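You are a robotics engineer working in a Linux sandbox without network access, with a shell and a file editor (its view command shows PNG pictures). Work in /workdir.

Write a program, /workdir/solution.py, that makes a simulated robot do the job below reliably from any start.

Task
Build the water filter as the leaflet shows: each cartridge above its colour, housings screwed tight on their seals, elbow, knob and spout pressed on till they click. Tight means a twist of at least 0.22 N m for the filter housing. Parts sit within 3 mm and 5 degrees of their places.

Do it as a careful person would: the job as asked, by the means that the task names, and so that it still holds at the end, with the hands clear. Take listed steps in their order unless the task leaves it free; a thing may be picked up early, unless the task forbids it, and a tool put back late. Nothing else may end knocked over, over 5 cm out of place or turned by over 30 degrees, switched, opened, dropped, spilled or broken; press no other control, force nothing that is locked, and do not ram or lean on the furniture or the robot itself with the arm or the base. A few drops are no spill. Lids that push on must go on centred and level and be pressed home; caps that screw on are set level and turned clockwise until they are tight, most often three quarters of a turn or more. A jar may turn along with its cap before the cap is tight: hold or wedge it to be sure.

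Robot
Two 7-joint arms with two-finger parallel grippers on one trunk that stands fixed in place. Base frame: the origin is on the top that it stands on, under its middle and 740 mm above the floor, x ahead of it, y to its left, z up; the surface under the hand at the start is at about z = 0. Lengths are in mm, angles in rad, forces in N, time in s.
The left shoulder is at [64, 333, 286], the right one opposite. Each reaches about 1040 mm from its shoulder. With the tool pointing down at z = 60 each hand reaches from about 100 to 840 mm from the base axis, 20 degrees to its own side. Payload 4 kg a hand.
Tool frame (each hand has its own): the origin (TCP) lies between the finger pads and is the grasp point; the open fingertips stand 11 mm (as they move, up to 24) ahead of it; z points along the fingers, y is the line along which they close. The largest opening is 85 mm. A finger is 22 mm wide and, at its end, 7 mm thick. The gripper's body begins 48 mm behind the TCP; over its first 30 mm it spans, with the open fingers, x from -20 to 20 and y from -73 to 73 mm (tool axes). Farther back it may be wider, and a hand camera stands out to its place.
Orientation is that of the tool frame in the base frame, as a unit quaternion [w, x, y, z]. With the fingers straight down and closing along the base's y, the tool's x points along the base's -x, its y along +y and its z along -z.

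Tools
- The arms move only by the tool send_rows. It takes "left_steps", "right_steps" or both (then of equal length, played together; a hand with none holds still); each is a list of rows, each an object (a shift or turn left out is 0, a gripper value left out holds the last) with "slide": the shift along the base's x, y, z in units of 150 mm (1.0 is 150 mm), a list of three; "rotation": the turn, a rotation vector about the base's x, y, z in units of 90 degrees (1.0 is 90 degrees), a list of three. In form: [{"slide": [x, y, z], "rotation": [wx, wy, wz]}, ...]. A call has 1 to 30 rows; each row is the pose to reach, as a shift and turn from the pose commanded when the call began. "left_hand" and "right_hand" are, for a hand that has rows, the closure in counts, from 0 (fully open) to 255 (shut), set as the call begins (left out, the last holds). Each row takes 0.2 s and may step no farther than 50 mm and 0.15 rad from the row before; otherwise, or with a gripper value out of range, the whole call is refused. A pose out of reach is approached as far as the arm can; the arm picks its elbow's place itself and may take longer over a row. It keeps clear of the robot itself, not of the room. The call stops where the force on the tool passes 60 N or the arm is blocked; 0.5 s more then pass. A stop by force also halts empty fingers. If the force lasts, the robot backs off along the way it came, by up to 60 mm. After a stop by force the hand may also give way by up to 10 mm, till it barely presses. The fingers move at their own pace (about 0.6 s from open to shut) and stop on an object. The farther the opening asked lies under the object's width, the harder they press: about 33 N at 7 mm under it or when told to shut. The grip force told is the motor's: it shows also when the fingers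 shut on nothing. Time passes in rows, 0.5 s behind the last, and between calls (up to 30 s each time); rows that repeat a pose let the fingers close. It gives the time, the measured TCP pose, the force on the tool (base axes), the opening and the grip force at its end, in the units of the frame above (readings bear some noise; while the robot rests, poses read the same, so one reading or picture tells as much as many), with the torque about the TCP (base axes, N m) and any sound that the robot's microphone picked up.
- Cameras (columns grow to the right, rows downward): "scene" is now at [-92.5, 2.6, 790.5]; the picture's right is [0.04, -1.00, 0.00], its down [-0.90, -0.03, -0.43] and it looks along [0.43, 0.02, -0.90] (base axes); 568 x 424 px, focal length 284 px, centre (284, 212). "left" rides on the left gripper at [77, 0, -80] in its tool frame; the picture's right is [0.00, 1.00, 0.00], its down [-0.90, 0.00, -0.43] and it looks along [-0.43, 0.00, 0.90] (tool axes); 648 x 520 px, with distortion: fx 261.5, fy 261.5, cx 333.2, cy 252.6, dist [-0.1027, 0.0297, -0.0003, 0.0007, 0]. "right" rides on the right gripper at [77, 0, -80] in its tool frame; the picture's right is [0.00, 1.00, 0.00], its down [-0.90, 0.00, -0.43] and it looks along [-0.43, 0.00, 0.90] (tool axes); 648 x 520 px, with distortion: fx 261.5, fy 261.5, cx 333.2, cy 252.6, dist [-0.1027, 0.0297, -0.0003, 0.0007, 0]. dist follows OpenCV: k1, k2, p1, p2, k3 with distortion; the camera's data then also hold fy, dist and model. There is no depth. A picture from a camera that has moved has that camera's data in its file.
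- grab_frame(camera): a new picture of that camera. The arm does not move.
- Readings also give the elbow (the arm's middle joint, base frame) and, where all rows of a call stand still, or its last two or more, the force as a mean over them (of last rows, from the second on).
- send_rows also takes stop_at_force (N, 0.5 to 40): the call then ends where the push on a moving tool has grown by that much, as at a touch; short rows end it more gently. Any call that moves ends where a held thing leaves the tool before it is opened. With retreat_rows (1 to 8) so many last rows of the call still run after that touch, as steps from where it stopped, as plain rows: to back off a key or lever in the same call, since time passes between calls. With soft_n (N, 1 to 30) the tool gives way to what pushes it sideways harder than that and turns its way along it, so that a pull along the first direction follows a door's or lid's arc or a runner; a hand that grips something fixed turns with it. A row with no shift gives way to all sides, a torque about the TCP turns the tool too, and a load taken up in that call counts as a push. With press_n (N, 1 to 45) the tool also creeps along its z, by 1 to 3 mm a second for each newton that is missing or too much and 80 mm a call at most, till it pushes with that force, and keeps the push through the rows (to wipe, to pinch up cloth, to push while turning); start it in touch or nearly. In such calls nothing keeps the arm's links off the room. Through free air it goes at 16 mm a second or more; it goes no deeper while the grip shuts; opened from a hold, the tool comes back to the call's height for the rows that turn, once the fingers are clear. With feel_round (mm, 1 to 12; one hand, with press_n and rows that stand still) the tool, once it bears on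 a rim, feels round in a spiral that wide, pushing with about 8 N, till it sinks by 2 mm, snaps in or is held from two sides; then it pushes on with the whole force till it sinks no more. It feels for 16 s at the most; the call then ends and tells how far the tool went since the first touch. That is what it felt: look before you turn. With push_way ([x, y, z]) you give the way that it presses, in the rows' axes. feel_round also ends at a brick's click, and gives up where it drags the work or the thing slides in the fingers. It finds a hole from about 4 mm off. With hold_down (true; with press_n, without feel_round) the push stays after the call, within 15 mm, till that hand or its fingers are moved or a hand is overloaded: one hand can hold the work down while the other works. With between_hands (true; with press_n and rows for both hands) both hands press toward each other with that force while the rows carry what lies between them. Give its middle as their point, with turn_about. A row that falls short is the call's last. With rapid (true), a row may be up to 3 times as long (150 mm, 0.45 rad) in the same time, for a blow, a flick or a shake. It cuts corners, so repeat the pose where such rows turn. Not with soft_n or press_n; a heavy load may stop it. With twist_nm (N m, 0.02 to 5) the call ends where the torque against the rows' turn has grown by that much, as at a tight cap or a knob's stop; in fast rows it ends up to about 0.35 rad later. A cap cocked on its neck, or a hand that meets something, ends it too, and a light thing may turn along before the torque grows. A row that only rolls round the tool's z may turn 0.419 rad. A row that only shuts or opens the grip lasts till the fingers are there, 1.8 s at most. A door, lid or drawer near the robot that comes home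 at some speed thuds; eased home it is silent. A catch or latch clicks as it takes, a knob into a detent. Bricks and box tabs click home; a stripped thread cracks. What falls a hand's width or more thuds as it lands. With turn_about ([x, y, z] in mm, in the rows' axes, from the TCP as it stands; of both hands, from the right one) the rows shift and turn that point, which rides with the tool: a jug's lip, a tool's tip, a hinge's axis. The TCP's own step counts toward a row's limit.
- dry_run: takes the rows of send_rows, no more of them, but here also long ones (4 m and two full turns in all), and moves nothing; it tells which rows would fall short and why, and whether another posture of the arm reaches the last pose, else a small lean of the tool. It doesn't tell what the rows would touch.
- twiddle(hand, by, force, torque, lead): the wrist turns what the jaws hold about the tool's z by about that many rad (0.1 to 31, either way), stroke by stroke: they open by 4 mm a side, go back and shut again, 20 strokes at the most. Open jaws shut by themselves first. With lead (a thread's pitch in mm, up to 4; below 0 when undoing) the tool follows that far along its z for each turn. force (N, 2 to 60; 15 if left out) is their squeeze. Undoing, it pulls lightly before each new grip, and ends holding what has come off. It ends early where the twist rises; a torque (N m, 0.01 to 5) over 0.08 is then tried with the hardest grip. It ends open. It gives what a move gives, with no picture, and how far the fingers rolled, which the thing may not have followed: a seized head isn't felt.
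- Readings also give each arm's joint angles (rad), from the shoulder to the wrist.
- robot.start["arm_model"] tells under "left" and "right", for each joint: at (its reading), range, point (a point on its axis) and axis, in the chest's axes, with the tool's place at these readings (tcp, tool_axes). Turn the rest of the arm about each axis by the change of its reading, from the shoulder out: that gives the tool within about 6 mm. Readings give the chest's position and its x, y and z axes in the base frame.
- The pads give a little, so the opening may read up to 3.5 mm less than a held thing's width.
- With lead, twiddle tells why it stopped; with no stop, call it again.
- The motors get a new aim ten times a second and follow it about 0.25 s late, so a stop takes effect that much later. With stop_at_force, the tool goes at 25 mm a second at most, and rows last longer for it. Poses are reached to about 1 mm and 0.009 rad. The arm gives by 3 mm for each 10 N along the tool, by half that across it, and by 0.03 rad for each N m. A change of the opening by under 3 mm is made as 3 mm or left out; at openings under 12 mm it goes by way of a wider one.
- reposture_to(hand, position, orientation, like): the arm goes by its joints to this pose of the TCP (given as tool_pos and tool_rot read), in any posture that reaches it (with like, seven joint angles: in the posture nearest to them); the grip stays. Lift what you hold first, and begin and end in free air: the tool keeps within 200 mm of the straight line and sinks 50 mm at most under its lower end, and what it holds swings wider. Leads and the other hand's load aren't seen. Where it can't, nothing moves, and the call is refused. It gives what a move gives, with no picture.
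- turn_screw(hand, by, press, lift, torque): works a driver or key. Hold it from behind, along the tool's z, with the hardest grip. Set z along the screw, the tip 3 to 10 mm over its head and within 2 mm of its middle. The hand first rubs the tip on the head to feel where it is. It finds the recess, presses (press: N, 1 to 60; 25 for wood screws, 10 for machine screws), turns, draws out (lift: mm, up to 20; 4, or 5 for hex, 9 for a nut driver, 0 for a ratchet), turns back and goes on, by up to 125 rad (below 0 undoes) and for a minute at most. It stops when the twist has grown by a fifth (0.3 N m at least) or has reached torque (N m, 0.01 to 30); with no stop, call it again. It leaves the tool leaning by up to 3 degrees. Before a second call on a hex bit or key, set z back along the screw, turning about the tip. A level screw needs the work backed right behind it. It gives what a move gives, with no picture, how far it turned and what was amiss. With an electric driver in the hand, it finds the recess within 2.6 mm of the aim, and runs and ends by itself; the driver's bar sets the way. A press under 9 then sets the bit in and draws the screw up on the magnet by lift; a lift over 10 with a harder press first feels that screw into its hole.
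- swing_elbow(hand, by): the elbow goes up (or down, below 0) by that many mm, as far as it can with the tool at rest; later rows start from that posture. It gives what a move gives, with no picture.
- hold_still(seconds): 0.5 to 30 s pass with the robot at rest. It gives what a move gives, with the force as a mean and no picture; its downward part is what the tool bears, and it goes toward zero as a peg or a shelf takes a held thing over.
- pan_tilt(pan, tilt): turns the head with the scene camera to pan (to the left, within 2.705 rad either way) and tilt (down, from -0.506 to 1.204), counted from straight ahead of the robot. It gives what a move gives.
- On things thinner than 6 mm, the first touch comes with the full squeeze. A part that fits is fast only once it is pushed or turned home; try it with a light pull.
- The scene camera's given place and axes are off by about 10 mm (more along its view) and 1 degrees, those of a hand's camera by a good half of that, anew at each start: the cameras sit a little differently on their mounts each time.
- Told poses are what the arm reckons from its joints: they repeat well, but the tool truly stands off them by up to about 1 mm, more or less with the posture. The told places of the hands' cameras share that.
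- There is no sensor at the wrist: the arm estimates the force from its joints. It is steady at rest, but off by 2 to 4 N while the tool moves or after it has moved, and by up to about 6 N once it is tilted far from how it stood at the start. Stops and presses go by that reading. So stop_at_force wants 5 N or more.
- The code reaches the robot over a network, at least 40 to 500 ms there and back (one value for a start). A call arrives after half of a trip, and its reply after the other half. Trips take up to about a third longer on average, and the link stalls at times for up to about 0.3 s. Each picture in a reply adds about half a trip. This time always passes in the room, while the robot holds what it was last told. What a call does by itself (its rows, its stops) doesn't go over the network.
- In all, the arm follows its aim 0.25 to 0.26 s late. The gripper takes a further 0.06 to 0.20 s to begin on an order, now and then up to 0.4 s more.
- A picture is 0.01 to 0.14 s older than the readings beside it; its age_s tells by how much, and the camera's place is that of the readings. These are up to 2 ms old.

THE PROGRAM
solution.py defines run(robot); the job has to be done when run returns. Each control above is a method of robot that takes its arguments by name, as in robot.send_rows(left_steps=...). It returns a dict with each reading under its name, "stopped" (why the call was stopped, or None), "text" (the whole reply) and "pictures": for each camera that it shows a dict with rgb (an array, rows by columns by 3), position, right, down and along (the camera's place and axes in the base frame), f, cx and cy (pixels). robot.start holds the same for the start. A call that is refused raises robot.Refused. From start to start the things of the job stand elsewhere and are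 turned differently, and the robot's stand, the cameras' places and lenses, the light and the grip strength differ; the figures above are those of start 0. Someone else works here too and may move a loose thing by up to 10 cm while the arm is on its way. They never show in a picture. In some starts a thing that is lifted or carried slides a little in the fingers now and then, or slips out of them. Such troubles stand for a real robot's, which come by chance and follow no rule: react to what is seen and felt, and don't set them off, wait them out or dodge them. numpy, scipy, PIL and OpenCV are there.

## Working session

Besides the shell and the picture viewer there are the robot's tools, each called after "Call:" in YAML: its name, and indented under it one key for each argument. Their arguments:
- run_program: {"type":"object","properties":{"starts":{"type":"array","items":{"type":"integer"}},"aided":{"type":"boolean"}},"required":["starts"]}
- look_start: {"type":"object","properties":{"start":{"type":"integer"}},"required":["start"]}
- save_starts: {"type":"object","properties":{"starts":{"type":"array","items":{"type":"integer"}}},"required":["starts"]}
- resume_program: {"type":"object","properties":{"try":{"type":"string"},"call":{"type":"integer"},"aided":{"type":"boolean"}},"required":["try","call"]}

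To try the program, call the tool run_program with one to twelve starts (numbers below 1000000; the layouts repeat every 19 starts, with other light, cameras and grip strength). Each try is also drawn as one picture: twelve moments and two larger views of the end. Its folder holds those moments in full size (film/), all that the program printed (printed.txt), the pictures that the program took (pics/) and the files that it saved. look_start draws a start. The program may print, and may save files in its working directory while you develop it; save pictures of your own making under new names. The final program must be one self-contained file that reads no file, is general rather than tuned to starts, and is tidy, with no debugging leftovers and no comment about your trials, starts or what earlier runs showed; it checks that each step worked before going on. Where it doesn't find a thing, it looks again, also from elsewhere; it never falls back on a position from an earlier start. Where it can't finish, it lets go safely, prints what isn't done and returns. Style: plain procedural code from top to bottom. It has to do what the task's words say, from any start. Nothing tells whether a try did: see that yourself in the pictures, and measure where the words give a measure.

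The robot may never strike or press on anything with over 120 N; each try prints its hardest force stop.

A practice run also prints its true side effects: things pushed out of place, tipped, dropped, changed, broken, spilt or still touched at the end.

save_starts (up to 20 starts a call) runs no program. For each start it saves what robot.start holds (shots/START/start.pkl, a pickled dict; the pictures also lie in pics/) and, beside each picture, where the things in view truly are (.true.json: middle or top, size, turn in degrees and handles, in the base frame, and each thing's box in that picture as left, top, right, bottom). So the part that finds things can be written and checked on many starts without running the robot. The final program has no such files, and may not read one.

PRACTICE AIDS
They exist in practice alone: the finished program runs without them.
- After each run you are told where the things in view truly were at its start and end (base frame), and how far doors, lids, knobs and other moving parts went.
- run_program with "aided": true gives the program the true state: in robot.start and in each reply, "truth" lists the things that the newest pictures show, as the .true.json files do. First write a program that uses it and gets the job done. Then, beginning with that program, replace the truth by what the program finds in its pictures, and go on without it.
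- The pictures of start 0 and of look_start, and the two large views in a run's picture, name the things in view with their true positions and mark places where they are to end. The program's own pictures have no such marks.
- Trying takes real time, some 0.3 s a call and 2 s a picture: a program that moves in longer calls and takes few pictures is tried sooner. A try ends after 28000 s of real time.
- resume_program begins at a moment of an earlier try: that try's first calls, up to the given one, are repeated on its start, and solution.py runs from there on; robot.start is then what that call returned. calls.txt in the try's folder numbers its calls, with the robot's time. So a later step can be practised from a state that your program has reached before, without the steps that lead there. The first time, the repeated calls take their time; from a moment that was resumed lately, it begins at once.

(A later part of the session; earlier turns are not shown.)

```bash
cd /workdir/dev; cp -r src src_067; ./mk.sh final; cd ..; awk 'length>120' solution.py | wc -l; grep -n -E "note\(|dev|truth|DBG" solution.py | head; python -m pyflakes solution.py 2>&1 | head; cat dev/src/20_arms.py
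```

```text
0
python3.13: No module named pyflakes
# ---------------------------------------------------------------- the arms

OPEN = 85.0
TRUNK = [rod((0, 0, 0), (0, 0, 90), 50), block((-100, -27, 86), (73, 27, 110)),
         rod((0, 0, 100), (-110, 0, 760), 32), rod((-110, 0, 700), (-110, 0, 900), 100),
         *[rod((60, y, 0), (60, y, 330), 54) for y in (330, -330)]]
BESIDE = {hand: [rod((60, y, 250), (60, y, 1000), 72)] for hand, y in zip(HANDS, (-330, 330))}  # the other arm, parked


def tip_reach(width):
    """How far the fingertips stand ahead of the tool's origin at an opening."""
    return np.sqrt(57.15 ** 2 - (width / 2 - 4.9) ** 2) - 32


def finger_balls(width):
    """Spheres in the tool's frame that fill both fingers with their links."""
    y, z = width / 2, tip_reach(width)
    one = [(x, y + t, z, 0) for x in (-11, 11) for t in (0, 7)]
    one += [(x, y + 3.5, z - d, 3.5) for x in (-7.5, 0, 7.5) for d in (3.5, 12, 22, 33)]
    one += [(0, y + 8, z - d, 7) for d in (12, 22, 32)]
    one += [(x, y + t, z - d, 9) for x in (-7, 7) for t, d in ((9, 44), (24, 50))]
    one += [(x, (y + 24) * (1 - k) + 60 * k, (z - 50) * (1 - k) - 82 * k, 10) for x in (-6, 6) for k in (0.5, 1)]
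    one += [(x, (y + 9) / 2 + 6, (z - 44) / 2 - 38, 9) for x in (-11, 11)]
    one = np.array(one)
    return np.vstack([one, one * [1, -1, 1, 1]])


HAND_BALLS = np.array([(0, y, -64, 17) for y in (-16, 0, 16)] + [(0, y, -86, 21) for y in (-25, 25)]
                      + [(0, 0, z, 41) for z in (-120, -155, -190, -225, -260)]
                      + [(-43, y, z, 17) for y in (-7, 7) for z in (-93, -106)]
                      + [(80, 0, -97, 26), (50, 0, -112, 12)] + [(60, y, -153, 21) for y in (-28, 0, 28)], float)


def hand_balls(width):
    return np.vstack([finger_balls(width), HAND_BALLS])


def learn_arm(model, chest):
    """An arm's joint axes and its tool's pose in the base frame, at the readings of the robot's model."""
    axes = unit(np.array(model["axis"], float))
    cross = np.array([np.cross(np.eye(3), axis) for axis in axes])
    tool = shift(*(np.array(model["tcp"]) + chest))
    tool[:3, :3] = Rotation.from_matrix(np.array(model["tool_axes"]).T).as_matrix()
    return SimpleNamespace(at=np.array(model["at"]), axes=axes, cross=cross, tool=tool,
                           points=np.array(model["point"]) + chest, limits=np.array(model["range"]))


def forward(hand, joints):
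    """Tool poses, joint places and joint axes for rows of joint angles."""
    arm = S.arms[hand]
    change = np.atleast_2d(joints) - arm.at
    pose = np.tile(np.eye(4), (len(change), 1, 1))
    points, axes = [], []
    for i, (k, point) in enumerate(zip(arm.cross, arm.points)):
        points.append(pose[:, :3, :3] @ point + pose[:, :3, 3])
        axes.append(pose[:, :3, :3] @ arm.axes[i])
        a = change[:, i, None, None]
        step = np.eye(3) + np.sin(a) * k + (1 - np.cos(a)) * (k @ k)
        pose[:, :3, :3] = pose[:, :3, :3] @ step
        pose[:, :3, 3] = points[-1] - pose[:, :3, :3] @ point
    return pose @ arm.tool, np.stack(points, 1), np.stack(axes, 1)


def converge(hand, joints, goals, rounds):
    """Moves rows of joint angles the least way to the goal poses; also gives what is left, in mm."""
    for k in range(rounds + 1):
        tool, points, axes = forward(hand, joints)
        spin = 0.5 * np.cross(tool[:, :3, :3], goals[..., :3, :3], axis=-2).sum(-1)
        error = np.c_[(goals[..., :3, 3] - tool[:, :3, 3]) / 1000, spin]
        if k == rounds:
            return joints, np.linalg.norm(error, axis=1) * 1000
        jac = np.concatenate([np.cross(axes, tool[:, None, :3, 3] - points) / 1000, axes], 2)
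        gain = np.linalg.solve(np.swapaxes(jac, 1, 2) @ jac + 1e-5 * np.eye(6), error[..., None])
        joints = joints + np.clip((jac @ gain)[..., 0], -0.3, 0.3)


def zyz_angles(rot):
    """Both sets of z-y-z angles of rotation matrices."""
    first = np.stack([np.arctan2(rot[..., 1, 2], rot[..., 0, 2]), np.arccos(np.clip(rot[..., 2, 2], -1, 1)),
                      np.arctan2(rot[..., 2, 1], -rot[..., 2, 0])], -1)
    second = np.stack([first[..., 0] + np.pi, -first[..., 1], first[..., 2] + np.pi], -1)
    return first, second


def postures(hand, goals):
    """Joint angles that reach the goal poses with the elbow swung to several places, and their goals' numbers."""
    tool, points, axes = (v[0] for v in forward(hand, np.zeros(7)))
    shoulder = np.r_[points[0, :2], points[1, 2]]
    upper, fore, reach = np.diff([points[1, 2], points[3, 2], points[5, 2], tool[2, 3]])
    swings = np.radians([0, -20, 20, -40, 40, -62, 62, -85, 85])
    index, swing = np.repeat(np.arange(len(goals)), len(swings)), np.tile(swings, len(goals))[:, None]
    span = goals[index, :3, 3] - reach * goals[index, :3, 2] - shoulder
    far = np.linalg.norm(span, axis=1, keepdims=True)
    keep = (far[:, 0] > 235) & (far[:, 0] < upper + fore - 8)
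    index, swing, far, along = index[keep], swing[keep], far[keep], unit(span[keep])
    side = unit(np.cross(UP, along))
    out = np.cross(along, side) * np.cos(swing) + side * np.sin(swing)
    cos = (upper ** 2 + far ** 2 - fore ** 2) / (2 * upper * far)
    z3, y3 = cos * along + np.sqrt(1 - cos ** 2) * out, np.cross(out, along)
    z4 = unit(far * along - upper * z3)
    bend = np.arccos((z3 * z4).sum(1, keepdims=True))
    wrist = np.stack([np.cross(y3, z4), y3, z4], 1) @ goals[index, :3, :3] @ tool[:3, :3].T
    rows = np.vstack([np.c_[a, bend, b] for a in zyz_angles(np.stack([np.cross(y3, z3), y3, z3], 2))
                      for b in zyz_angles(wrist)])
    rows = (rows * np.sign(axes.sum(1)) + np.pi) % (2 * np.pi) - np.pi
    index = np.tile(index, 4)
    keep = joint_room(hand, rows) > -0.05
    if not keep.any():
        return rows[keep], index[keep]
    rows, left = converge(hand, rows[keep], goals[index[keep]], 4)
    return rows[left < 1], index[keep][left < 1]


def joint_room(hand, joints):
    """How far the nearest joint is from its stop, in rad; the elbow needs less of that than the others."""
    limits = S.arms[hand].limits
    return (np.minimum(joints - limits[:, 0], limits[:, 1] - joints) * [1, 1, 1, 2.5, 1, 1, 1]).min(-1)


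def arm_balls(points, axes):
    """Centres and radii of spheres that fill the upper arm and the forearm."""
    k = np.array([0.3, 0.5, 0.7, 0.88])[:, None]
    shoulder, elbow, wrist = points[:, 1, None], points[:, 3, None], points[:, 5, None]
    sides = np.array([-1.0, 1.0])[:, None]
    centres = [shoulder + k * (elbow - shoulder), elbow + 28 * sides * axes[:, 3, None],
               elbow + k * (wrist - elbow), wrist + 20 * sides * axes[:, 5, None]]
    return np.concatenate(centres, 1), np.array([54] * 4 + [52] * 2 + [50, 46, 44, 44] + [42] * 2, float)


def other_hand(hand):
    return HANDS[1 - HANDS.index(hand)]


def tool_pose(hand):
    w, x, y, z = S.read[hand + "_tool_rot"]
    pose = shift(*S.read[hand + "_tool_pos"])
    pose[:3, :3] = Rotation.from_quat([x, y, z, w]).as_matrix()
    return pose


def joints_of(hand):
    return np.array(S.read[hand + "_joint angles"])


def width_of(hand):
    return S.read[hand + "_grip_width"]


# ---------------------------------------------------------------- keeping clear

FAR = 40.0  # gaps wider than this are all the same
BACK, RIGHT, CEILING = -200.0, -700.0, 1150.0  # the arms keep within these bounds


def gap_to_pieces(pieces, pose, centres, radii, gap):
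    """Lowers the spheres' gaps to their distances from the pieces."""
    corners = place(pose, np.vstack([piece.points for piece in pieces]))
    reach = (radii + FAR)[:, None]
    near = np.flatnonzero(((centres > corners.min(0) - reach) & (centres < corners.max(0) + reach)).all(1))
    if len(near):
        for piece in pieces:
            gap[near] = np.minimum(gap[near], depth_field(piece, pose, centres[near]) - radii[near])


def room_gap(centres, radii, skip=None, table=True, fences=True, clutter=True):
    """The least gap, for each row of spheres, to the table, the room and all things but the skipped one."""
    shape = centres.shape[:-1]
    centres, radii = centres.reshape(-1, 3), np.broadcast_to(radii, shape).ravel()
    x, y, z = centres.T
    gap = np.minimum(FAR, np.minimum.reduce([x - BACK, y - RIGHT, S.wall - y, CEILING - z]) - radii)
    if table:
        gap = np.minimum(gap, z - radii)
    if fences and S.furniture:
        gap_to_pieces(S.furniture, np.eye(4), centres, radii, gap)
    if clutter and S.clutter is not None:
        cells = ((centres - S.clutter.origin) / S.clutter.cell).T
        near = np.flatnonzero(((cells >= 0) & (cells <= np.array(S.clutter.field.shape)[:, None] - 1)).all(0))
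        distance = ndimage.map_coordinates(S.clutter.field, cells[:, near], order=1)
        gap[near] = np.minimum(gap[near], distance - radii[near])
    for thing in S.things:
        if thing is not skip and thing.pose is not None:
            gap_to_pieces(SHAPES[thing.kind], thing.pose, centres, radii, gap)
    return gap.reshape(shape).min(-1)


def trunk_gap(centres, radii, limbs=()):
    """The least gap, for each row of spheres, to the trunk, the arms' feet and these limbs."""
    shape = centres.shape[:-1]
    centres, radii = centres.reshape(-1, 3), np.broadcast_to(radii, shape).ravel()
    gap = np.full(len(radii), FAR)
    for piece in (*TRUNK, *limbs):
        gap_to_pieces([piece], np.eye(4), centres, radii, gap)
    return gap.reshape(shape).min(-1)


def limbs_of(hand):
    """Rods that cover an arm as it stands now."""
    tool, points, _ = (v[0] for v in forward(hand, joints_of(hand)))
    ends = [*points[[1, 3, 5]], tool[:3, 3]]
    return ([rod(a, b, radius, 6) for a, b, radius in zip(ends, ends[1:], (70, 70, 100))]
            + [rod(point - 70 * UP, point + 70 * UP, 70, 6) for point in ends[:3]])


def limb_gaps(hand, joints, others):
    """For rows of joint angles, the gaps round the arm's spheres and that of the hand to its own upper arm. Further
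    gaps get small near singular postures and near those that the arm would not take."""
    tool, points, axes = forward(hand, joints)
    centres, radii = arm_balls(points, axes)
    grip = place(tool, HAND_BALLS[:, :3])
    own = np.linalg.norm(grip[:, :, None] - centres[:, None, :4], axis=-1) - HAND_BALLS[:, 3, None] - radii[:4]
    jac = np.concatenate([np.cross(axes, tool[:, None, :3, 3] - points) / 400, axes], 2)
    centres, radii = centres[:, :, None], radii[:, None]
    return np.column_stack([room_gap(centres, radii), trunk_gap(centres[:, 1:], radii[1:], others), own.min((1, 2)),
                            1200 * np.linalg.svd(jac, compute_uv=False)[:, -1],
                            *[100 * np.linalg.norm(joints - barred, axis=1) - 10 for barred in S.barred[hand]]])


def hand_gaps(tools, balls, others):
    """The gaps round these spheres, which ride on the tool, at each of its poses."""
    centres = place(tools, balls[:, :3])[:, :, None]
    return np.minimum(room_gap(centres, balls[:, 3:]), trunk_gap(centres, balls[:, 3:], others))


def all_gaps(hand, joints, balls, others):
    return np.c_[limb_gaps(hand, joints, others), hand_gaps(forward(hand, joints)[0], balls, others)]


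def carried_balls(hand):
    """Spheres in the tool's frame for the hand as it is now, with what it holds."""
    balls, held = hand_balls(width_of(hand)), S.held[hand]
    if held:
        own = balls_of(held.kind)
        balls = np.vstack([balls, np.c_[place(held.in_hand, own[:, :3]), own[:, 3]]])
    return balls


def rank_ways(hand, ways, costs):
    """Of several ways, each a list of tool poses to pass in straight lines, those that the arm can take.

    The best comes first, and each as its total cost, its number and the joint angles at its first pose.
    """
    if not len(ways):
        return []
    ways = np.array(ways)
    rows, index = postures(hand, ways[:, 0])
    now, room, gap, bent = rows, joint_room(hand, rows), np.full(len(rows), FAR), np.abs(rows[:, 5])
    for leg in range(ways.shape[1]):
        for k in (1 / 3, 2 / 3, 1) if leg and len(rows) else ():
            now, left = converge(hand, now, ways[index, leg - 1] * (1 - k) + ways[index, leg] * k, 2)
            room = np.minimum(room, np.where(left < 2, joint_room(hand, now), -1))
            bent = np.minimum(bent, np.abs(now[:, 5]))
        keep = room > 0.1
        if keep.any():
            gap[keep] = np.minimum(gap[keep], limb_gaps(hand, now[keep], BESIDE[hand]).min(1))
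        rows, now, index, room, gap, bent = (v[keep & (gap > 8)] for v in (rows, now, index, room, gap, bent))
    costs = costs + S.doubt * S.dice.random(len(ways))  # after setbacks, other ways get their chance
    score = (costs[index] + 6 * np.maximum(0.45 - room, 0) + 0.08 * np.maximum(30 - gap, 0)
             + 5 * np.maximum(0.4 - bent, 0) + 1.5 * np.maximum(0.7 - now[:, 3], 0)
             + 0.25 * np.linalg.norm(rows - joints_of(hand), axis=1) + 0.5 * np.abs(rows[:, 1]))
    order = np.argsort(score)
    return [(score[k], index[k], rows[k]) for k in order[np.sort(np.unique(index[order], return_index=True)[1])]]


# ---------------------------------------------------------------- moving

def call(name, **arguments):
    """Uses a control and takes note of its readings, of clicks, and of a part that has left the fingers."""
    try:
        reply = getattr(S.robot, name)(**arguments)
    except S.robot.Refused as why:
        raise Refusal(f"{name} was refused: {why}") from why
    S.read.update({key: value for key, value in reply.items() if key != "pictures"})
    note_call(name, arguments, reply)  #dev
    heard = str(reply.get("heard"))
    if "snap" in heard or "pop" in heard:  # a part has gone home, or has come out again
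        S.clicked = heard.rfind("snap") > heard.rfind("pop")
    for hand, thing in S.held.items():
        if thing and width_of(hand) < thing.width - 4:
            S.held[hand], thing.last_seen = None, tool_pose(hand)[:2, 3]
            raise Setback(f"the {thing.name} slipped out of the fingers")
    return reply


def send(hand, rows, width=None, **options):
    """Sends rows of (shift in mm, rotation vector in rad), with an opening in mm."""
    options[hand + "_steps"] = [{"slide": [float(v) / 150 for v in slide],
                                 "rotation": [float(v) * 2 / np.pi for v in spin]} for slide, spin in rows]
    if width is not None:
        options[hand + "_hand"] = int(np.clip(round((OPEN + 0.2 - width) * 3), 0, 255))
    return call("send_rows", **options)


def stand_still(count):
    return [(np.zeros(3), np.zeros(3))] * count


def glide(hand, goal, step=20.0, **options):
    """Moves the tool in a straight line."""
    now = tool_pose(hand)
    slide, spin = goal[:3, 3] - now[:3, 3], Rotation.from_matrix(goal[:3, :3] @ now[:3, :3].T).as_rotvec()
    count = int(np.clip(np.ceil(max(np.linalg.norm(slide) / step, np.linalg.norm(spin) / 0.1)), 1, 30))
    return send(hand, [(slide * k / count, spin * k / count) for k in range(1, count + 1)], **options)


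def set_width(hand, width):
    return send(hand, stand_still(1), width)


def find_route(hand, start, end):
    """Joint angles to pass between two postures so that nothing is touched, by growing a tree of paths from each.
    Near these two, the gaps may be as narrow as they are there."""
    balls, others, limits = carried_balls(hand), limbs_of(other_hand(hand)), S.arms[hand].limits
    ends = [np.minimum(gaps, max(gaps.min(), 5)) for gaps in all_gaps(hand, np.array([start, end]), balls, others)]

    def advance(a, b):
        rows = np.linspace(a, b, int(np.abs(b - a).max() / 0.04) + 2)
        need = [gaps - 2 + 20 * np.abs(rows - q).max(1, keepdims=True) for gaps, q in zip(ends, (start, end))]
        blocked = np.flatnonzero((all_gaps(hand, rows, balls, others) < np.minimum(np.minimum(*need), 20)).any(1))
        return rows[max(blocked[0] - 3, 0)] if len(blocked) else b

    def free(a, b):
        return advance(a, b) is b

    def shortened(path):
        if len(path) < 2:
            return []
        k = next((k for k in range(len(path) - 1, 1, -1) if free(path[0], path[k])), 1)
        return [path[k]] + shortened(path[k:])

    if free(start, end):
        return [end]
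    trees = [[[start]], [[end]]]
    for tree, q in zip(trees, (start, end)):
        pose = forward(hand, q)[0]
        for rise in ((0, 0, 70), (0, -30, 140), (-40, -60, 220)):
            via = converge(hand, q[None], shift(*rise) @ pose, 6)[0][0]
            if joint_room(hand, via) > 0.05 and free(tree[-1][-1], via):
                tree.append(tree[-1] + [via])
    for a, b in sorted(product(*trees), key=lambda pair: len(pair[0]) + len(pair[1]))[1:]:
        if free(a[-1], b[-1]):
            return a[1:] + b[::-1]
    for attempt in range(400):
        mix = S.dice.random(7)
        via = start * mix + end * (1 - mix) + S.dice.normal(0, 0.2 + attempt / 200, 7)
        via = np.clip(via, limits[:, 0] + 0.1, limits[:, 1] - 0.1)
        for tree in trees[::(-1) ** attempt]:
            goal, nearest = via, min(tree, key=lambda path: np.linalg.norm(path[-1] - via))
            via = advance(nearest[-1], goal)
            tree.append(nearest + [via])
        if via is goal:
            return shortened(trees[0][-1] + trees[1][-1][-2::-1])
    raise Setback(f"no clear way for the {hand} arm")


def hop(hand, joints, pose):
    """A step through joint space, so short that the arm has no cause to stray. Tells whether it took that posture."""
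    x, y, z, w = Rotation.from_matrix(pose[:3, :3]).as_quat()
    try:
        reply = call("reposture_to", hand=hand, position=[float(v) for v in pose[:3, 3]],
                     orientation=[float(v) for v in (w, x, y, z)], like=[float(v) for v in joints])
    except Refusal:
        reply = None
    asked, taken = forward(hand, [joints, joints_of(hand)])[1][:, 3]
    if not reply or reply["stopped"] or np.linalg.norm(asked - taken) > 60:
        S.barred[hand].append(joints)
        note(f"BARRED {joints}")  #dev
        if reply and reply["stopped"]:
            raise Setback(reply["stopped"])
        return False
    return True


def follow_route(hand, joints, pose=None):
    """Takes an arm to a posture by a clear way, and plans anew if it balks."""
    for _ in range(4):
        route = [joints_of(hand), *find_route(hand, joints_of(hand), joints)]
        rows = np.vstack([np.linspace(a, b, int(np.linalg.norm(b - a) / 0.36) + 2)[1:]
                          for a, b in zip(route, route[1:])])
        poses = forward(hand, rows)[0]
        if pose is not None:
            poses[-1] = pose
        if all(hop(hand, row, goal) for row, goal in zip(rows, poses)):
            return
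    raise Setback(f"the {hand} arm does not take the posture asked")


def park(hand):
    """Raises an arm upright, out of the other arm's way and out of the head's view."""
    now, limits = joints_of(hand), S.arms[hand].limits
    if forward(hand, now)[1][0, 5, 2] > 930:
        return
    steps = np.linspace(-2.4, 2.4, 9)
    rows = np.array([[now[0] + a, 0.04 * np.sign(now[1]), now[2] + b, 0.6, now[4] + c, bend, now[6]]
                     for a in steps for b in steps[2:-2] for c in steps[2:-2] for bend in (-1.3, 1.3)])
    rows = np.clip(rows, limits[:, 0] + 0.2, limits[:, 1] - 0.2)
    gap = all_gaps(hand, rows, carried_balls(hand), limbs_of(other_hand(hand))).min(1)
    tools, points, _ = forward(hand, rows)
    x, y, z = tools[:, :3, 3].T
    astray = np.maximum([200 - x, 60 - points[:, 5, 0], 100 - y * (0.5 if hand == "left" else -0.5), 900 - z], 0).sum(0)
    follow_route(hand, rows[np.argmin(np.linalg.norm(rows - now, axis=1) + 0.3 * (FAR - gap) + 0.02 * astray)])


def travel(hand, joints, pose):
    """Only one arm works at a time: the other one is parked first."""
    park(other_hand(hand))
    follow_route(hand, joints, pose)


def go_to_one_of(hand, poses, costs, margin=15):
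    """Takes the tool to the best of some poses that is clear, and tells whether there was one."""
    poses = np.array(poses)
    gaps = hand_gaps(poses, carried_balls(hand), BESIDE[hand]).min(1)
    poses, costs = poses[gaps > margin], (costs + 0.03 * (FAR - gaps))[gaps > margin]
    for _, index, joints in rank_ways(hand, poses[:, None], costs):
        travel(hand, joints, poses[index])
        return True
    return False
```

```bash
cd /workdir; python - <<'E'
import ast,builtins,symtable,re
src=open('solution.py').read(); ns={}; exec(compile(src,'s','exec'),ns)
used=set()
def walk(t):
    for s in t.get_symbols():
        if s.is_global() and s.is_referenced():
            used.add(s.get_name())
            if s.get_name() not in ns and not hasattr(builtins,s.get_name()): print('undefined',s.get_name(),t.get_name())
    for c in t.get_children(): walk(c)
walk(symtable.symtable(src,'s','exec'))
print('unused',[k for k in ns if k not in used and not k.startswith('__')])
print(len(src.splitlines()))
E
sed -n 1,40p solution.py
```

```text
undefined a top
undefined y top
undefined spot top
undefined x top
undefined z top
undefined hand top
undefined lean top
undefined bite top
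undefined cost top
undefined paint top
unused ['run']
2461
"""Builds the water filter: seals, cartridges, housings, knob, elbow and spout, in the leaflet's order.

Lengths are in mm. A pose is a 4 x 4 matrix. A part's own frame has its origin at the end that goes
down and z up along its axis; x points along the elbow's branch and the spout's hook.
"""
from functools import cache
from itertools import product
from types import SimpleNamespace

import cv2
import numpy as np
from scipy import ndimage
from scipy.spatial.transform import Rotation

HANDS = ("left", "right")
UP = np.array([0.0, 0.0, 1.0])
S = SimpleNamespace()  # what the robot knows in the current run


class Record(SimpleNamespace):
    """Fields that are equal only to themselves."""
    __eq__, __hash__ = object.__eq__, object.__hash__


class Setback(Exception):
    """A step that did not work and may be tried again."""


class Refusal(Setback):
    """A call that the robot did not carry out."""


# ---------------------------------------------------------------- poses

def shift(x=0.0, y=0.0, z=0.0):
    pose = np.eye(4)
    pose[:3, 3] = x, y, z
    return pose
```

Call:
run_program:
  starts: [148,149,150,151,152,153,154,155,156,157,158,159]
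  aided: false

```text
start 148: the program ran to its end; ended at 1868 s after 979 calls; force stops 0; side effects: none; picture: runs/068_start148/film.png
truly, at the start (base frame, mm): housing seal middle [250.0, 130.0, 19.0], turned -92.0 degrees; sediment cartridge middle [451.0, -48.0, 40.0], turned 28.0 degrees; housing seal middle [247.0, 45.0, 19.0], turned -92.0 degrees; carbon cartridge middle [134.0, 93.0, 40.0], turned -75.0 degrees; housing seal middle [243.0, -40.0, 19.0], turned -92.0 degrees; mineral cartridge middle [134.0, -197.0, 40.0], turned 151.0 degrees; filter housing middle [402.0, 305.0, 26.0], turned -33.0 degrees; filter housing middle [362.0, 454.0, 26.0], turned -29.0 degrees; filter housing middle [313.0, 329.0, 26.0], turned -155.0 degrees; inlet elbow middle [208.0, 370.0, 8.0], turned 78.0 degrees; valve knob middle [401.0, -226.0, 12.0], turned 145.0 degrees; swivel spout middle [173.0, -18.0, 9.0], turned -135.0 degrees; filter base middle [365.0, 60.0, 25.0], turned -90.0 degrees; filter leaflet middle [595.0, 68.0, 133.0], turned -91.0 degrees; seal board middle [247.0, 45.0, 12.0], turned -92.0 degrees; tap cover middle [400.0, -335.0, 19.0], turned -90.0 degrees
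truly, at the end (base frame, mm): sediment cartridge middle [363.0, 146.0, 74.0], turned 55.0 degrees; carbon cartridge middle [364.0, 60.0, 74.0], turned -119.0 degrees; mineral cartridge middle [364.0, -25.0, 74.0], turned 75.0 degrees; filter housing middle [365.0, -25.0, 85.0], turned -148.0 degrees; filter housing middle [364.0, 60.0, 85.0], turned 109.0 degrees; filter housing middle [364.0, 145.0, 85.0], turned 141.0 degrees; inlet elbow middle [355.0, 203.0, 57.0], turned -90.0 degrees; valve knob middle [341.0, -83.0, 50.0], turned 178.0 degrees; swivel spout middle [367.0, -85.0, 101.0], turned -90.0 degrees
housing: the housing is not where it was

start 149: the program ran to its end; ended at 2049 s after 1150 calls; force stops 0; side effects: none; picture: runs/068_start149/film.png
truly, at the start (base frame, mm): housing seal middle [251.0, 425.0, 19.0], turned -86.0 degrees; sediment cartridge middle [162.0, 334.0, 40.0], turned -50.0 degrees; housing seal middle [258.0, 340.0, 19.0], turned -86.0 degrees; carbon cartridge middle [301.0, 129.0, 40.0], turned 108.0 degrees; housing seal middle [264.0, 255.0, 19.0], turned -86.0 degrees; mineral cartridge middle [132.0, -38.0, 40.0], turned -131.0 degrees; filter housing middle [305.0, 665.0, 26.0], turned 106.0 degrees; filter housing middle [187.0, 701.0, 26.0], turned 85.0 degrees; inlet elbow middle [461.0, 424.0, 8.0], turned 178.0 degrees; valve knob middle [442.0, 62.0, 12.0], turned -48.0 degrees; swivel spout middle [367.0, 28.0, 9.0], turned -35.0 degrees; tap cover middle [428.0, -46.0, 19.0], turned -89.0 degrees; knurled clamp ring middle [348.0, -53.0, 12.0], turned -89.0 degrees; new tap cartridge middle [243.0, -45.0, 37.0], turned -90.0 degrees; filter base middle [365.0, 360.0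, 25.0], turned -90.0 degrees; tap handle middle [450.0, -145.0, 13.0], turned -90.0 degrees
truly, at the end (base frame, mm): housing seal middle [364.0, 361.0, 36.0], turned -118.0 degrees; sediment cartridge middle [365.0, 445.0, 74.0], turned -104.0 degrees; housing seal middle [365.0, 445.0, 36.0], turned -116.0 degrees; carbon cartridge middle [364.0, 360.0, 74.0], turned 168.0 degrees; housing seal middle [364.0, 276.0, 36.0], turned -88.0 degrees; mineral cartridge middle [364.0, 275.0, 74.0], turned -137.0 degrees; filter housing middle [364.0, 275.0, 85.0], turned 60.0 degrees; filter housing middle [364.0, 360.0, 85.0], turned 97.0 degrees; filter housing middle [364.0, 445.0, 85.0], turned 128.0 degrees; inlet elbow middle [356.0, 503.0, 57.0], turned -90.0 degrees; valve knob middle [340.0, 217.0, 50.0], turned -19.0 degrees; swivel spout middle [366.0, 215.0, 101.0], turned -90.0 degrees

start 150: the program ran to its end; ended at 1778 s after 995 calls; force stops 0; side effects: none; picture: runs/068_start150/film.png
truly, at the start (base frame, mm): housing seal middle [254.0, 376.0, 19.0], turned -96.0 degrees; sediment cartridge middle [458.0, 156.0, 40.0], turned -87.0 degrees; housing seal middle [245.0, 291.0, 19.0], turned -96.0 degrees; carbon cartridge middle [465.0, 93.0, 40.0], turned -129.0 degrees; housing seal middle [236.0, 207.0, 19.0], turned -96.0 degrees; mineral cartridge middle [432.0, 26.0, 40.0], turned 34.0 degrees; filter housing middle [412.0, 601.0, 26.0], turned 47.0 degrees; filter housing middle [433.0, 475.0, 26.0], turned -60.0 degrees; inlet elbow middle [476.0, 276.0, 8.0], turned 86.0 degrees; valve knob middle [390.0, -45.0, 12.0], turned 7.0 degrees; swivel spout middle [230.0, 119.0, 12.0], turned -48.0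 degrees; tap cover middle [400.0, -135.0, 19.0], turned -90.0 degrees; knurled clamp ring middle [320.0, -140.0, 12.0], turned -90.0 degrees; new tap cartridge middle [243.0, -145.0, 37.0], turned -90.0 degrees; tap handle middle [450.0, -245.0, 13.0], turned -90.0 degrees; filter base middle [365.0, 260.0, 25.0], turned -90.0 degrees
truly, at the end (base frame, mm): housing seal middle [365.0, 175.0, 36.0], turned -70.0 degrees; sediment cartridge middle [365.0, 345.0, 74.0], turned -62.0 degrees; housing seal middle [365.0, 345.0, 36.0], turned -72.0 degrees; carbon cartridge middle [365.0, 260.0, 74.0], turned -122.0 degrees; housing seal middle [365.0, 260.0, 36.0], turned -70.0 degrees; mineral cartridge middle [365.0, 175.0, 74.0], turned 36.0 degrees; filter housing middle [365.0, 175.0, 85.0], turned 73.0 degrees; filter housing middle [365.0, 260.0, 85.0], turned 42.0 degrees; filter housing middle [365.0, 345.0, 85.0], turned 132.0 degrees; inlet elbow middle [356.0, 403.0, 57.0], turned -91.0 degrees; valve knob middle [341.0, 117.0, 50.0], turned -17.0 degrees; swivel spout middle [366.0, 114.0, 101.0], turned -89.0 degrees
housing: the housing is not where it was

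start 151: the program ran to its end; ended at 2375 s after 1146 calls; force stops 0; side effects: none; picture: runs/068_start151/film.png
truly, at the start (base frame, mm): housing seal middle [202.0, 162.0, 19.0], turned -90.0 degrees; sediment cartridge middle [99.0, -147.0, 40.0], turned 115.0 degrees; housing seal middle [201.0, 77.0, 19.0], turned -90.0 degrees; carbon cartridge middle [200.0, -160.0, 40.0], turned 154.0 degrees; housing seal middle [201.0, -8.0, 19.0], turned -90.0 degrees; mineral cartridge middle [406.0, -167.0, 40.0], turned -88.0 degrees; filter housing middle [415.0, -32.0, 26.0], turned 5.0 degrees; filter housing middle [321.0, 355.0, 26.0], turned 92.0 degrees; filter housing middle [412.0, 126.0, 26.0], turned -161.0 degrees; inlet elbow middle [110.0, 165.0, 8.0], turned -88.0 degrees; valve knob middle [395.0, -281.0, 12.0], turned -112.0 degrees; swivel spout middle [16.0, -134.0, 9.0], turned -28.0 degrees; filter leaflet middle [559.0, 10.0, 133.0], turned -90.0 degrees; filter base middle [315.0, 10.0, 25.0], turned -90.0 degrees; tap cover middle [350.0, -385.0, 19.0], turned -90.0 degrees; knurled clamp ring middle [270.0, -390.0, 12.0], turned -90.0 degrees
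truly, at the end (base frame, mm): sediment cartridge middle [315.0, 94.0, 74.0], turned -175.0 degrees; carbon cartridge middle [315.0, 9.0, 74.0], turned 168.0 degrees; mineral cartridge middle [315.0, -75.0, 74.0], turned -87.0 degrees; filter housing middle [315.0, 95.0, 85.0], turned -166.0 degrees; filter housing middle [315.0, 10.0, 85.0], turned 84.0 degrees; filter housing middle [315.0, -75.0, 85.0], turned -112.0 degrees; inlet elbow middle [306.0, 153.0, 57.0], turned -89.0 degrees; valve knob middle [291.0, -133.0, 50.0], turned -117.0 degrees; swivel spout middle [316.0, -135.0, 101.0], turned -89.0 degrees
housing: the housing is not where it was

start 152: the program ran to its end; ended at 2161 s after 1138 calls; force stops 0; side effects: none; picture: runs/068_start152/film.png
truly, at the start (base frame, mm): housing seal middle [253.0, 78.0, 19.0], turned -89.0 degrees; sediment cartridge middle [411.0, -310.0, 40.0], turned 155.0 degrees; housing seal middle [254.0, -7.0, 19.0], turned -89.0 degrees; carbon cartridge middle [97.0, 16.0, 40.0], turned 74.0 degrees; housing seal middle [255.0, -92.0, 19.0], turned -89.0 degrees; mineral cartridge middle [263.0, -244.0, 40.0], turned -15.0 degrees; filter housing middle [437.0, 371.0, 26.0], turned -2.0 degrees; filter housing middle [345.0, 261.0, 26.0], turned 100.0 degrees; filter housing middle [239.0, 303.0, 26.0], turned 94.0 degrees; inlet elbow middle [169.0, -48.0, 8.0], turned 158.0 degrees; valve knob middle [473.0, -189.0, 12.0], turned 31.0 degrees; swivel spout middle [452.0, -253.0, 9.0], turned -77.0 degrees; filter base middle [365.0, 10.0, 25.0], turned -90.0 degrees; filter leaflet middle [610.0, 123.0, 133.0], turned -87.0 degrees; seal board middle [254.0, -7.0, 12.0],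 turned -89.0 degrees
truly, at the end (base frame, mm): housing seal middle [365.0, 9.0, 36.0], turned -91.0 degrees; sediment cartridge middle [365.0, 95.0, 74.0], turned -129.0 degrees; housing seal middle [364.0, 96.0, 36.0], turned -68.0 degrees; carbon cartridge middle [365.0, 10.0, 74.0], turned 124.0 degrees; housing seal middle [365.0, -74.0, 36.0], turned -89.0 degrees; mineral cartridge middle [366.0, -75.0, 74.0], turned 23.0 degrees; filter housing middle [365.0, -75.0, 85.0], turned 122.0 degrees; filter housing middle [365.0, 95.0, 85.0], turned 172.0 degrees; filter housing middle [365.0, 10.0, 85.0], turned 169.0 degrees; inlet elbow middle [356.0, 153.0, 57.0], turned -90.0 degrees; valve knob middle [341.0, -133.0, 50.0], turned 88.0 degrees; swivel spout middle [367.0, -135.0, 101.0], turned -90.0 degrees
seal: the seal slipped out of the fingers
housing: the housing slipped out of the fingers

start 153: the program ran to its end; ended at 2306 s after 1208 calls; force stops 0; side effects: none; picture: runs/068_start153/film.png
truly, at the start (base frame, mm): housing seal middle [163.0, 5.0, 19.0], turned -94.0 degrees; sediment cartridge middle [-17.0, -194.0, 40.0], turned -36.0 degrees; housing seal middle [158.0, -80.0, 19.0], turned -94.0 degrees; carbon cartridge middle [337.0, -266.0, 40.0], turned -51.0 degrees; housing seal middle [152.0, -165.0, 19.0], turned -94.0 degrees; mineral cartridge middle [353.0, -58.0, 40.0], turned -163.0 degrees; filter housing middle [306.0, 250.0, 26.0], turned -47.0 degrees; filter housing middle [292.0, 362.0, 26.0], turned -154.0 degrees; filter housing middle [76.0, 223.0, 26.0], turned -173.0 degrees; inlet elbow middle [214.0, 365.0, 8.0], turned 141.0 degrees; valve knob middle [51.0, -238.0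, 12.0], turned -154.0 degrees; swivel spout middle [353.0, 50.0, 9.0], turned -89.0 degrees; filter leaflet middle [511.0, 29.0, 133.0], turned -90.0 degrees; filter base middle [265.0, 10.0, 25.0], turned -90.0 degrees; tap cover middle [300.0, -385.0, 19.0], turned -90.0 degrees
truly, at the end (base frame, mm): sediment cartridge middle [264.0, 95.0, 74.0], turned 23.0 degrees; carbon cartridge middle [264.0, 10.0, 74.0], turned -42.0 degrees; mineral cartridge middle [264.0, -75.0, 74.0], turned -160.0 degrees; filter housing middle [263.0, 95.0, 85.0], turned 143.0 degrees; filter housing middle [263.0, 10.0, 85.0], turned 136.0 degrees; filter housing middle [263.0, -75.0, 85.0], turned 79.0 degrees; inlet elbow middle [255.0, 153.0, 57.0], turned -91.0 degrees; valve knob middle [239.0, -133.0, 50.0], turned -10.0 degrees; swivel spout middle [265.0, -135.0, 101.0], turned -90.0 degrees

start 154: the program ran to its end; ended at 2065 s after 1015 calls; force stops 0; side effects: none; picture: runs/068_start154/film.png
truly, at the start (base frame, mm): housing seal middle [243.0, 120.0, 19.0], turned -95.0 degrees; sediment cartridge middle [182.0, -260.0, 40.0], turned 120.0 degrees; housing seal middle [236.0, 36.0, 19.0], turned -95.0 degrees; carbon cartridge middle [411.0, -179.0, 40.0], turned -152.0 degrees; housing seal middle [228.0, -49.0, 19.0], turned -95.0 degrees; mineral cartridge middle [144.0, -105.0, 40.0], turned 95.0 degrees; filter housing middle [449.0, 365.0, 26.0], turned -116.0 degrees; filter housing middle [164.0, 424.0, 26.0], turned 143.0 degrees; filter housing middle [351.0, 315.0, 26.0], turned 87.0 degrees; inlet elbow middle [136.0, 153.0, 8.0], turned 165.0 degrees; valve knob middle [150.0, -191.0, 12.0], turned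 132.0 degrees; swivel spout middle [138.0, -25.0, 9.0], turned 48.0 degrees; filter leaflet middle [564.0, 55.0, 133.0], turned -92.0 degrees; filter base middle [365.0, 60.0, 25.0], turned -90.0 degrees; seal board middle [236.0, 36.0, 12.0], turned -95.0 degrees; tap cover middle [400.0, -335.0, 19.0], turned -90.0 degrees
truly, at the end (base frame, mm): housing seal middle [364.0, 61.0, 36.0], turned -98.0 degrees; sediment cartridge middle [366.0, 146.0, 74.0], turned 156.0 degrees; housing seal middle [366.0, 146.0, 36.0], turned -36.0 degrees; carbon cartridge middle [365.0, 61.0, 74.0], turned -128.0 degrees; housing seal middle [363.0, -24.0, 36.0], turned -69.0 degrees; mineral cartridge middle [364.0, -25.0, 74.0], turned 118.0 degrees; filter housing middle [365.0, 146.0, 85.0], turned 110.0 degrees; filter housing middle [363.0, -24.0, 85.0], turned 144.0 degrees; filter housing middle [364.0, 61.0, 85.0], turned 105.0 degrees; inlet elbow middle [357.0, 204.0, 57.0], turned -91.0 degrees; valve knob middle [339.0, -82.0, 50.0], turned -178.0 degrees; swivel spout middle [364.0, -84.0, 101.0], turned -93.0 degrees

start 155: the program ran to its end; ended at 2013 s after 1100 calls; force stops 0; side effects: none; picture: runs/068_start155/film.png
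truly, at the start (base frame, mm): housing seal middle [263.0, 391.0, 19.0], turned -90.0 degrees; sediment cartridge middle [451.0, 277.0, 40.0], turned -165.0 degrees; housing seal middle [264.0, 306.0, 19.0], turned -90.0 degrees; carbon cartridge middle [180.0, 290.0, 40.0], turned 166.0 degrees; housing seal middle [264.0, 221.0, 19.0], turned -90.0 degrees; mineral cartridge middle [405.0, 102.0, 40.0], turned -176.0 degrees; filter housing middle [69.0, 552.0, 26.0], turned -115.0 degrees; filter housing middle [237.0, 627.0, 26.0], turned 101.0 degrees; filter housing middle [446.0, 635.0, 26.0], turned -72.0 degrees; inlet elbow middle [448.0, 347.0, 8.0], turned 104.0 degrees; valve knob middle [136.0, 441.0, 12.0], turned -13.0 degrees; swivel spout middle [224.0, 79.0, 9.0], turned 47.0 degrees; tap cover middle [400.0, -35.0, 19.0], turned -90.0 degrees; filter leaflet middle [610.0, 386.0, 133.0], turned -93.0 degrees; knurled clamp ring middle [320.0, -40.0, 12.0], turned -90.0 degrees; new tap cartridge middle [243.0, -45.0, 37.0], turned -90.0 degrees
truly, at the end (base frame, mm): sediment cartridge middle [364.0, 446.0, 74.0], turned -154.0 degrees; housing seal middle [364.0, 361.0, 36.0], turned -64.0 degrees; carbon cartridge middle [363.0, 360.0, 74.0], turned 128.0 degrees; housing seal middle [364.0, 276.0, 36.0], turned -115.0 degrees; mineral cartridge middle [365.0, 276.0, 74.0], turned -156.0 degrees; filter housing middle [364.0, 275.0, 85.0], turned 165.0 degrees; filter housing middle [364.0, 360.0, 85.0], turned 165.0 degrees; filter housing middle [364.0, 445.0, 85.0], turned -135.0 degrees; inlet elbow middle [355.0, 503.0, 57.0], turned -89.0 degrees; valve knob middle [340.0, 217.0, 50.0], turned -159.0 degrees; swivel spout middle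 [366.0, 215.0, 101.0], turned -88.0 degrees

start 156: the program ran to its end; ended at 2911 s after 1680 calls; force stops 0; side effects: none; picture: runs/068_start156/film.png
truly, at the start (base frame, mm): housing seal middle [206.0, 131.0, 19.0], turned -93.0 degrees; sediment cartridge middle [168.0, -257.0, 40.0], turned 29.0 degrees; housing seal middle [202.0, 46.0, 19.0], turned -93.0 degrees; carbon cartridge middle [465.0, 76.0, 40.0], turned -53.0 degrees; housing seal middle [198.0, -39.0, 19.0], turned -93.0 degrees; mineral cartridge middle [318.0, -172.0, 40.0], turned 124.0 degrees; filter housing middle [460.0, 175.0, 26.0], turned -85.0 degrees; filter housing middle [90.0, 200.0, 26.0], turned -68.0 degrees; filter housing middle [413.0, 300.0, 26.0], turned -93.0 degrees; inlet elbow middle [313.0, 413.0, 8.0], turned 31.0 degrees; valve knob middle [460.0, -122.0, 12.0], turned -25.0 degrees; swivel spout middle [206.0, -134.0, 12.0], turned -94.0 degrees; filter base middle [365.0, 60.0, 25.0], turned -90.0 degrees; filter leaflet middle [612.0, 78.0, 133.0], turned -89.0 degrees; seal board middle [202.0, 46.0, 12.0], turned -93.0 degrees; tap cover middle [400.0, -335.0, 19.0], turned -90.0 degrees
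truly, at the end (base frame, mm): housing seal middle [365.0, 60.0, 36.0], turned -121.0 degrees; sediment cartridge middle [364.0, 146.0, 74.0], turned 121.0 degrees; housing seal middle [364.0, 146.0, 36.0], turned -62.0 degrees; carbon cartridge middle [365.0, 61.0, 74.0], turned -50.0 degrees; housing seal middle [364.0, -25.0, 36.0], turned -124.0 degrees; mineral cartridge middle [365.0, -25.0, 74.0], turned 143.0 degrees; filter housing middle [365.0, -24.0, 85.0], turned -91.0 degrees; filter housing middle [364.0, 146.0, 85.0], turned 131.0 degrees; filter housing middle [364.0, 61.0, 85.0], turned 78.0 degrees; inlet elbow middle [355.0, 203.0, 57.0], turned -87.0 degrees; valve knob middle [341.0, -83.0, 50.0], turned 30.0 degrees; swivel spout middle [366.0, -84.0, 101.0], turned -91.0 degrees
housing: the housing is not where it was
housing: the housing slipped out of the fingers
spout: the spout was not gripped as meant
Could not get a view: the right arm does not take the posture asked
spout: the spout was not found

start 157: the program ran to its end; ended at 1897 s after 1031 calls; force stops 0; side effects: none; picture: runs/068_start157/film.png
truly, at the start (base frame, mm): housing seal middle [249.0, 151.0, 19.0], turned -89.0 degrees; sediment cartridge middle [136.0, 13.0, 40.0], turned 61.0 degrees; housing seal middle [251.0, 66.0, 19.0], turned -89.0 degrees; carbon cartridge middle [174.0, -157.0, 40.0], turned 36.0 degrees; housing seal middle [253.0, -19.0, 19.0], turned -89.0 degrees; mineral cartridge middle [252.0, -164.0, 40.0], turned 157.0 degrees; filter housing middle [202.0, 408.0, 26.0], turned -37.0 degrees; filter housing middle [140.0, 125.0, 26.0], turned 68.0 degrees; filter housing middle [371.0, 378.0, 26.0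], turned -2.0 degrees; inlet elbow middle [461.0, 290.0, 8.0], turned -116.0 degrees; valve knob middle [160.0, -91.0, 12.0], turned 24.0 degrees; swivel spout middle [481.0, 4.0, 9.0], turned -120.0 degrees; filter base middle [365.0, 60.0, 25.0], turned -90.0 degrees; seal board middle [251.0, 66.0, 12.0], turned -89.0 degrees; filter leaflet middle [609.0, 60.0, 133.0], turned -90.0 degrees
truly, at the end (base frame, mm): housing seal middle [366.0, -25.0, 36.0], turned -90.0 degrees; sediment cartridge middle [367.0, 145.0, 74.0], turned 116.0 degrees; carbon cartridge middle [366.0, 60.0, 74.0], turned 56.0 degrees; mineral cartridge middle [366.0, -25.0, 74.0], turned 166.0 degrees; filter housing middle [366.0, 146.0, 85.0], turned 111.0 degrees; filter housing middle [366.0, -24.0, 85.0], turned 69.0 degrees; filter housing middle [366.0, 61.0, 85.0], turned -155.0 degrees; inlet elbow middle [358.0, 203.0, 57.0], turned -89.0 degrees; valve knob middle [341.0, -82.0, 50.0], turned 23.0 degrees; swivel spout middle [367.0, -84.0, 101.0], turned -91.0 degrees

start 158: the program ran to its end; ended at 2030 s after 1069 calls; force stops 0; side effects: none; picture: runs/068_start158/film.png
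truly, at the start (base frame, mm): housing seal middle [245.0, 159.0, 19.0], turned -85.0 degrees; sediment cartridge middle [466.0, 33.0, 40.0], turned -56.0 degrees; housing seal middle [253.0, 74.0, 19.0], turned -85.0 degrees; carbon cartridge middle [457.0, -37.0, 40.0], turned -64.0 degrees; housing seal middle [261.0, -10.0, 19.0], turned -85.0 degrees; mineral cartridge middle [167.0, 189.0, 40.0], turned 163.0 degrees; filter housing middle [427.0, 382.0, 26.0], turned 69.0 degrees; filter housing middle [248.0, 343.0, 26.0], turned 98.0 degrees; filter housing middle [269.0, 458.0, 26.0], turned 41.0 degrees; inlet elbow middle [465.0, 442.0, 8.0], turned -85.0 degrees; valve knob middle [402.0, -169.0, 12.0], turned -65.0 degrees; swivel spout middle [466.0, -116.0, 9.0], turned -140.0 degrees; filter base middle [365.0, 110.0, 25.0], turned -90.0 degrees; seal board middle [253.0, 74.0, 12.0], turned -85.0 degrees; filter leaflet middle [609.0, 110.0, 133.0], turned -90.0 degrees; tap cover middle [400.0, -285.0, 19.0], turned -90.0 degrees
truly, at the end (base frame, mm): sediment cartridge middle [363.0, 196.0, 74.0], turned -23.0 degrees; carbon cartridge middle [363.0, 110.0, 74.0], turned -67.0 degrees; mineral cartridge middle [364.0, 26.0, 74.0], turned 121.0 degrees; filter housing middle [363.0, 111.0, 85.0], turned 42.0 degrees; filter housing middle [363.0, 196.0, 85.0], turned -93.0 degrees; filter housing middle [363.0, 26.0, 85.0], turned 54.0 degrees; inlet elbow middle [354.0, 254.0, 57.0], turned -90.0 degrees; valve knob middle [340.0, -32.0, 50.0], turned -40.0 degrees; swivel spout middle [365.0, -35.0, 101.0], turned -89.0 degrees

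start 159: the program ran to its end; ended at 1621 s after 875 calls; force stops 0; side effects: none; picture: runs/068_start159/film.png
truly, at the start (base frame, mm): housing seal middle [259.0, 87.0, 19.0], turned -95.0 degrees; sediment cartridge middle [440.0, -222.0, 40.0], turned 141.0 degrees; housing seal middle [251.0, 3.0, 19.0], turned -95.0 degrees; carbon cartridge middle [75.0, -200.0, 40.0], turned -174.0 degrees; housing seal middle [244.0, -82.0, 19.0], turned -95.0 degrees; mineral cartridge middle [451.0, -15.0, 40.0], turned 119.0 degrees; filter housing middle [399.0, 299.0, 26.0], turned 140.0 degrees; filter housing middle [377.0, 418.0, 26.0], turned -110.0 degrees; filter housing middle [197.0, 302.0, 26.0], turned -49.0 degrees; inlet elbow middle [248.0, 192.0, 9.0], turned 52.0 degrees; valve knob middle [319.0, -246.0, 12.0], turned -57.0 degrees; swivel spout middle [160.0, 70.0, 9.0], turned 17.0 degrees; filter base middle [365.0, 60.0, 25.0], turned -90.0 degrees; filter leaflet middle [609.0, 60.0, 133.0], turned -90.0 degrees; seal board middle [251.0, 3.0, 12.0], turned -95.0 degrees; tap cover middle [400.0, -335.0, 19.0], turned -90.0 degrees
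truly, at the end (base frame, mm): housing seal middle [364.0, 145.0, 36.0], turned -66.0 degrees; sediment cartridge middle [366.0, 145.0, 74.0], turned 152.0 degrees; housing seal middle [364.0, 60.0, 36.0], turned -67.0 degrees; carbon cartridge middle [365.0, 59.0, 74.0], turned -116.0 degrees; housing seal middle [364.0, -25.0, 36.0], turned -68.0 degrees; mineral cartridge middle [365.0, -25.0, 74.0], turned 108.0 degrees; filter housing middle [365.0, -25.0, 85.0], turned -131.0 degrees; filter housing middle [365.0, 60.0, 85.0], turned -129.0 degrees; filter housing middle [365.0, 145.0, 85.0], turned 16.0 degrees; inlet elbow middle [357.0, 203.0, 57.0], turned -89.0 degrees; valve knob middle [341.0, -83.0, 50.0], turned -55.0 degrees; swivel spout middle [366.0, -85.0, 101.0], turned -89.0 degrees
```

```bash
cd /workdir; ls runs/068_start156 runs/068_start156/pics | head -20; head -5 runs/068_start156/calls.txt; tail -3 runs/068_start156/calls.txt; cat dev/tight.py; grep -c . runs/068_start156/calls.txt; grep -i -h -o -E "thud|snap|crack|pop" runs/068_start156/calls.txt | sort | uniq -c
```

```text
runs/068_start156:
calls.txt
film
film.png
pics
printed.txt
solution.py

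runs/068_start156/pics:
000_left.json
000_left.png
000_right.json
000_right.png
000_scene.json
000_scene.png
014_scene.json
014_scene.png
016_scene.json
016_scene.png
025_right.json
1 1.8 s reposture_to
2 3.3 s reposture_to
3 4.8 s reposture_to
4 6.3 s reposture_to
5 7.8 s reposture_to
1674 2908.2 s reposture_to
1675 2909.6 s reposture_to
1676 2910.8 s reposture_to
import sys,pickle,glob
import numpy as np
for d in sorted(glob.glob(f'/workdir/runs/{sys.argv[1]}_start*')):
    L=pickle.load(open(d+'/log.pkl','rb'))
    tw=[i for i,c in enumerate(L) if c['name']=='twiddle']
    groups=[]
    for i in tw:
        if groups and i-groups[-1][-1]<6: groups[-1].append(i)
        else: groups.append([i])
    s=''
    for g in groups:
        h=L[g[0]]['args']['hand']; p=np.array(L[g[0]]['out'][h+'_tool_pos'])
        def near(i):
            T=[t for t in L[i]['out'].get('truth',[]) if t['name']=='filter housing' and np.hypot(*(np.array(t['centre'])-p)[:2])<15]
            return T[0] if T else None
        a=next((near(i) for i in range(g[0],0,-1) if L[i]['name']=='grab_frame' and near(i)),None)
        b=next((near(i) for i in range(g[-1],len(L)) if L[i]['name']=='grab_frame' and near(i)),None)
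        rolled=sum(abs(L[i]['out']['fingers rolled']) for i in g)
        tq=[L[i]['out'][h+'_torque'][2] for i in range(g[-1],g[-1]+4)]
        s+=' | %s n%d rolled %.1f turned %.1f z %.1f tq %s'%(h[0],len(g),np.degrees(rolled)-720,(a['yaw']-b['yaw']+180)%360-180,b['centre'][2],np.round([tq[2]-tq[3],tq[3]],2))
    print(d[-12:],s)
1676
```

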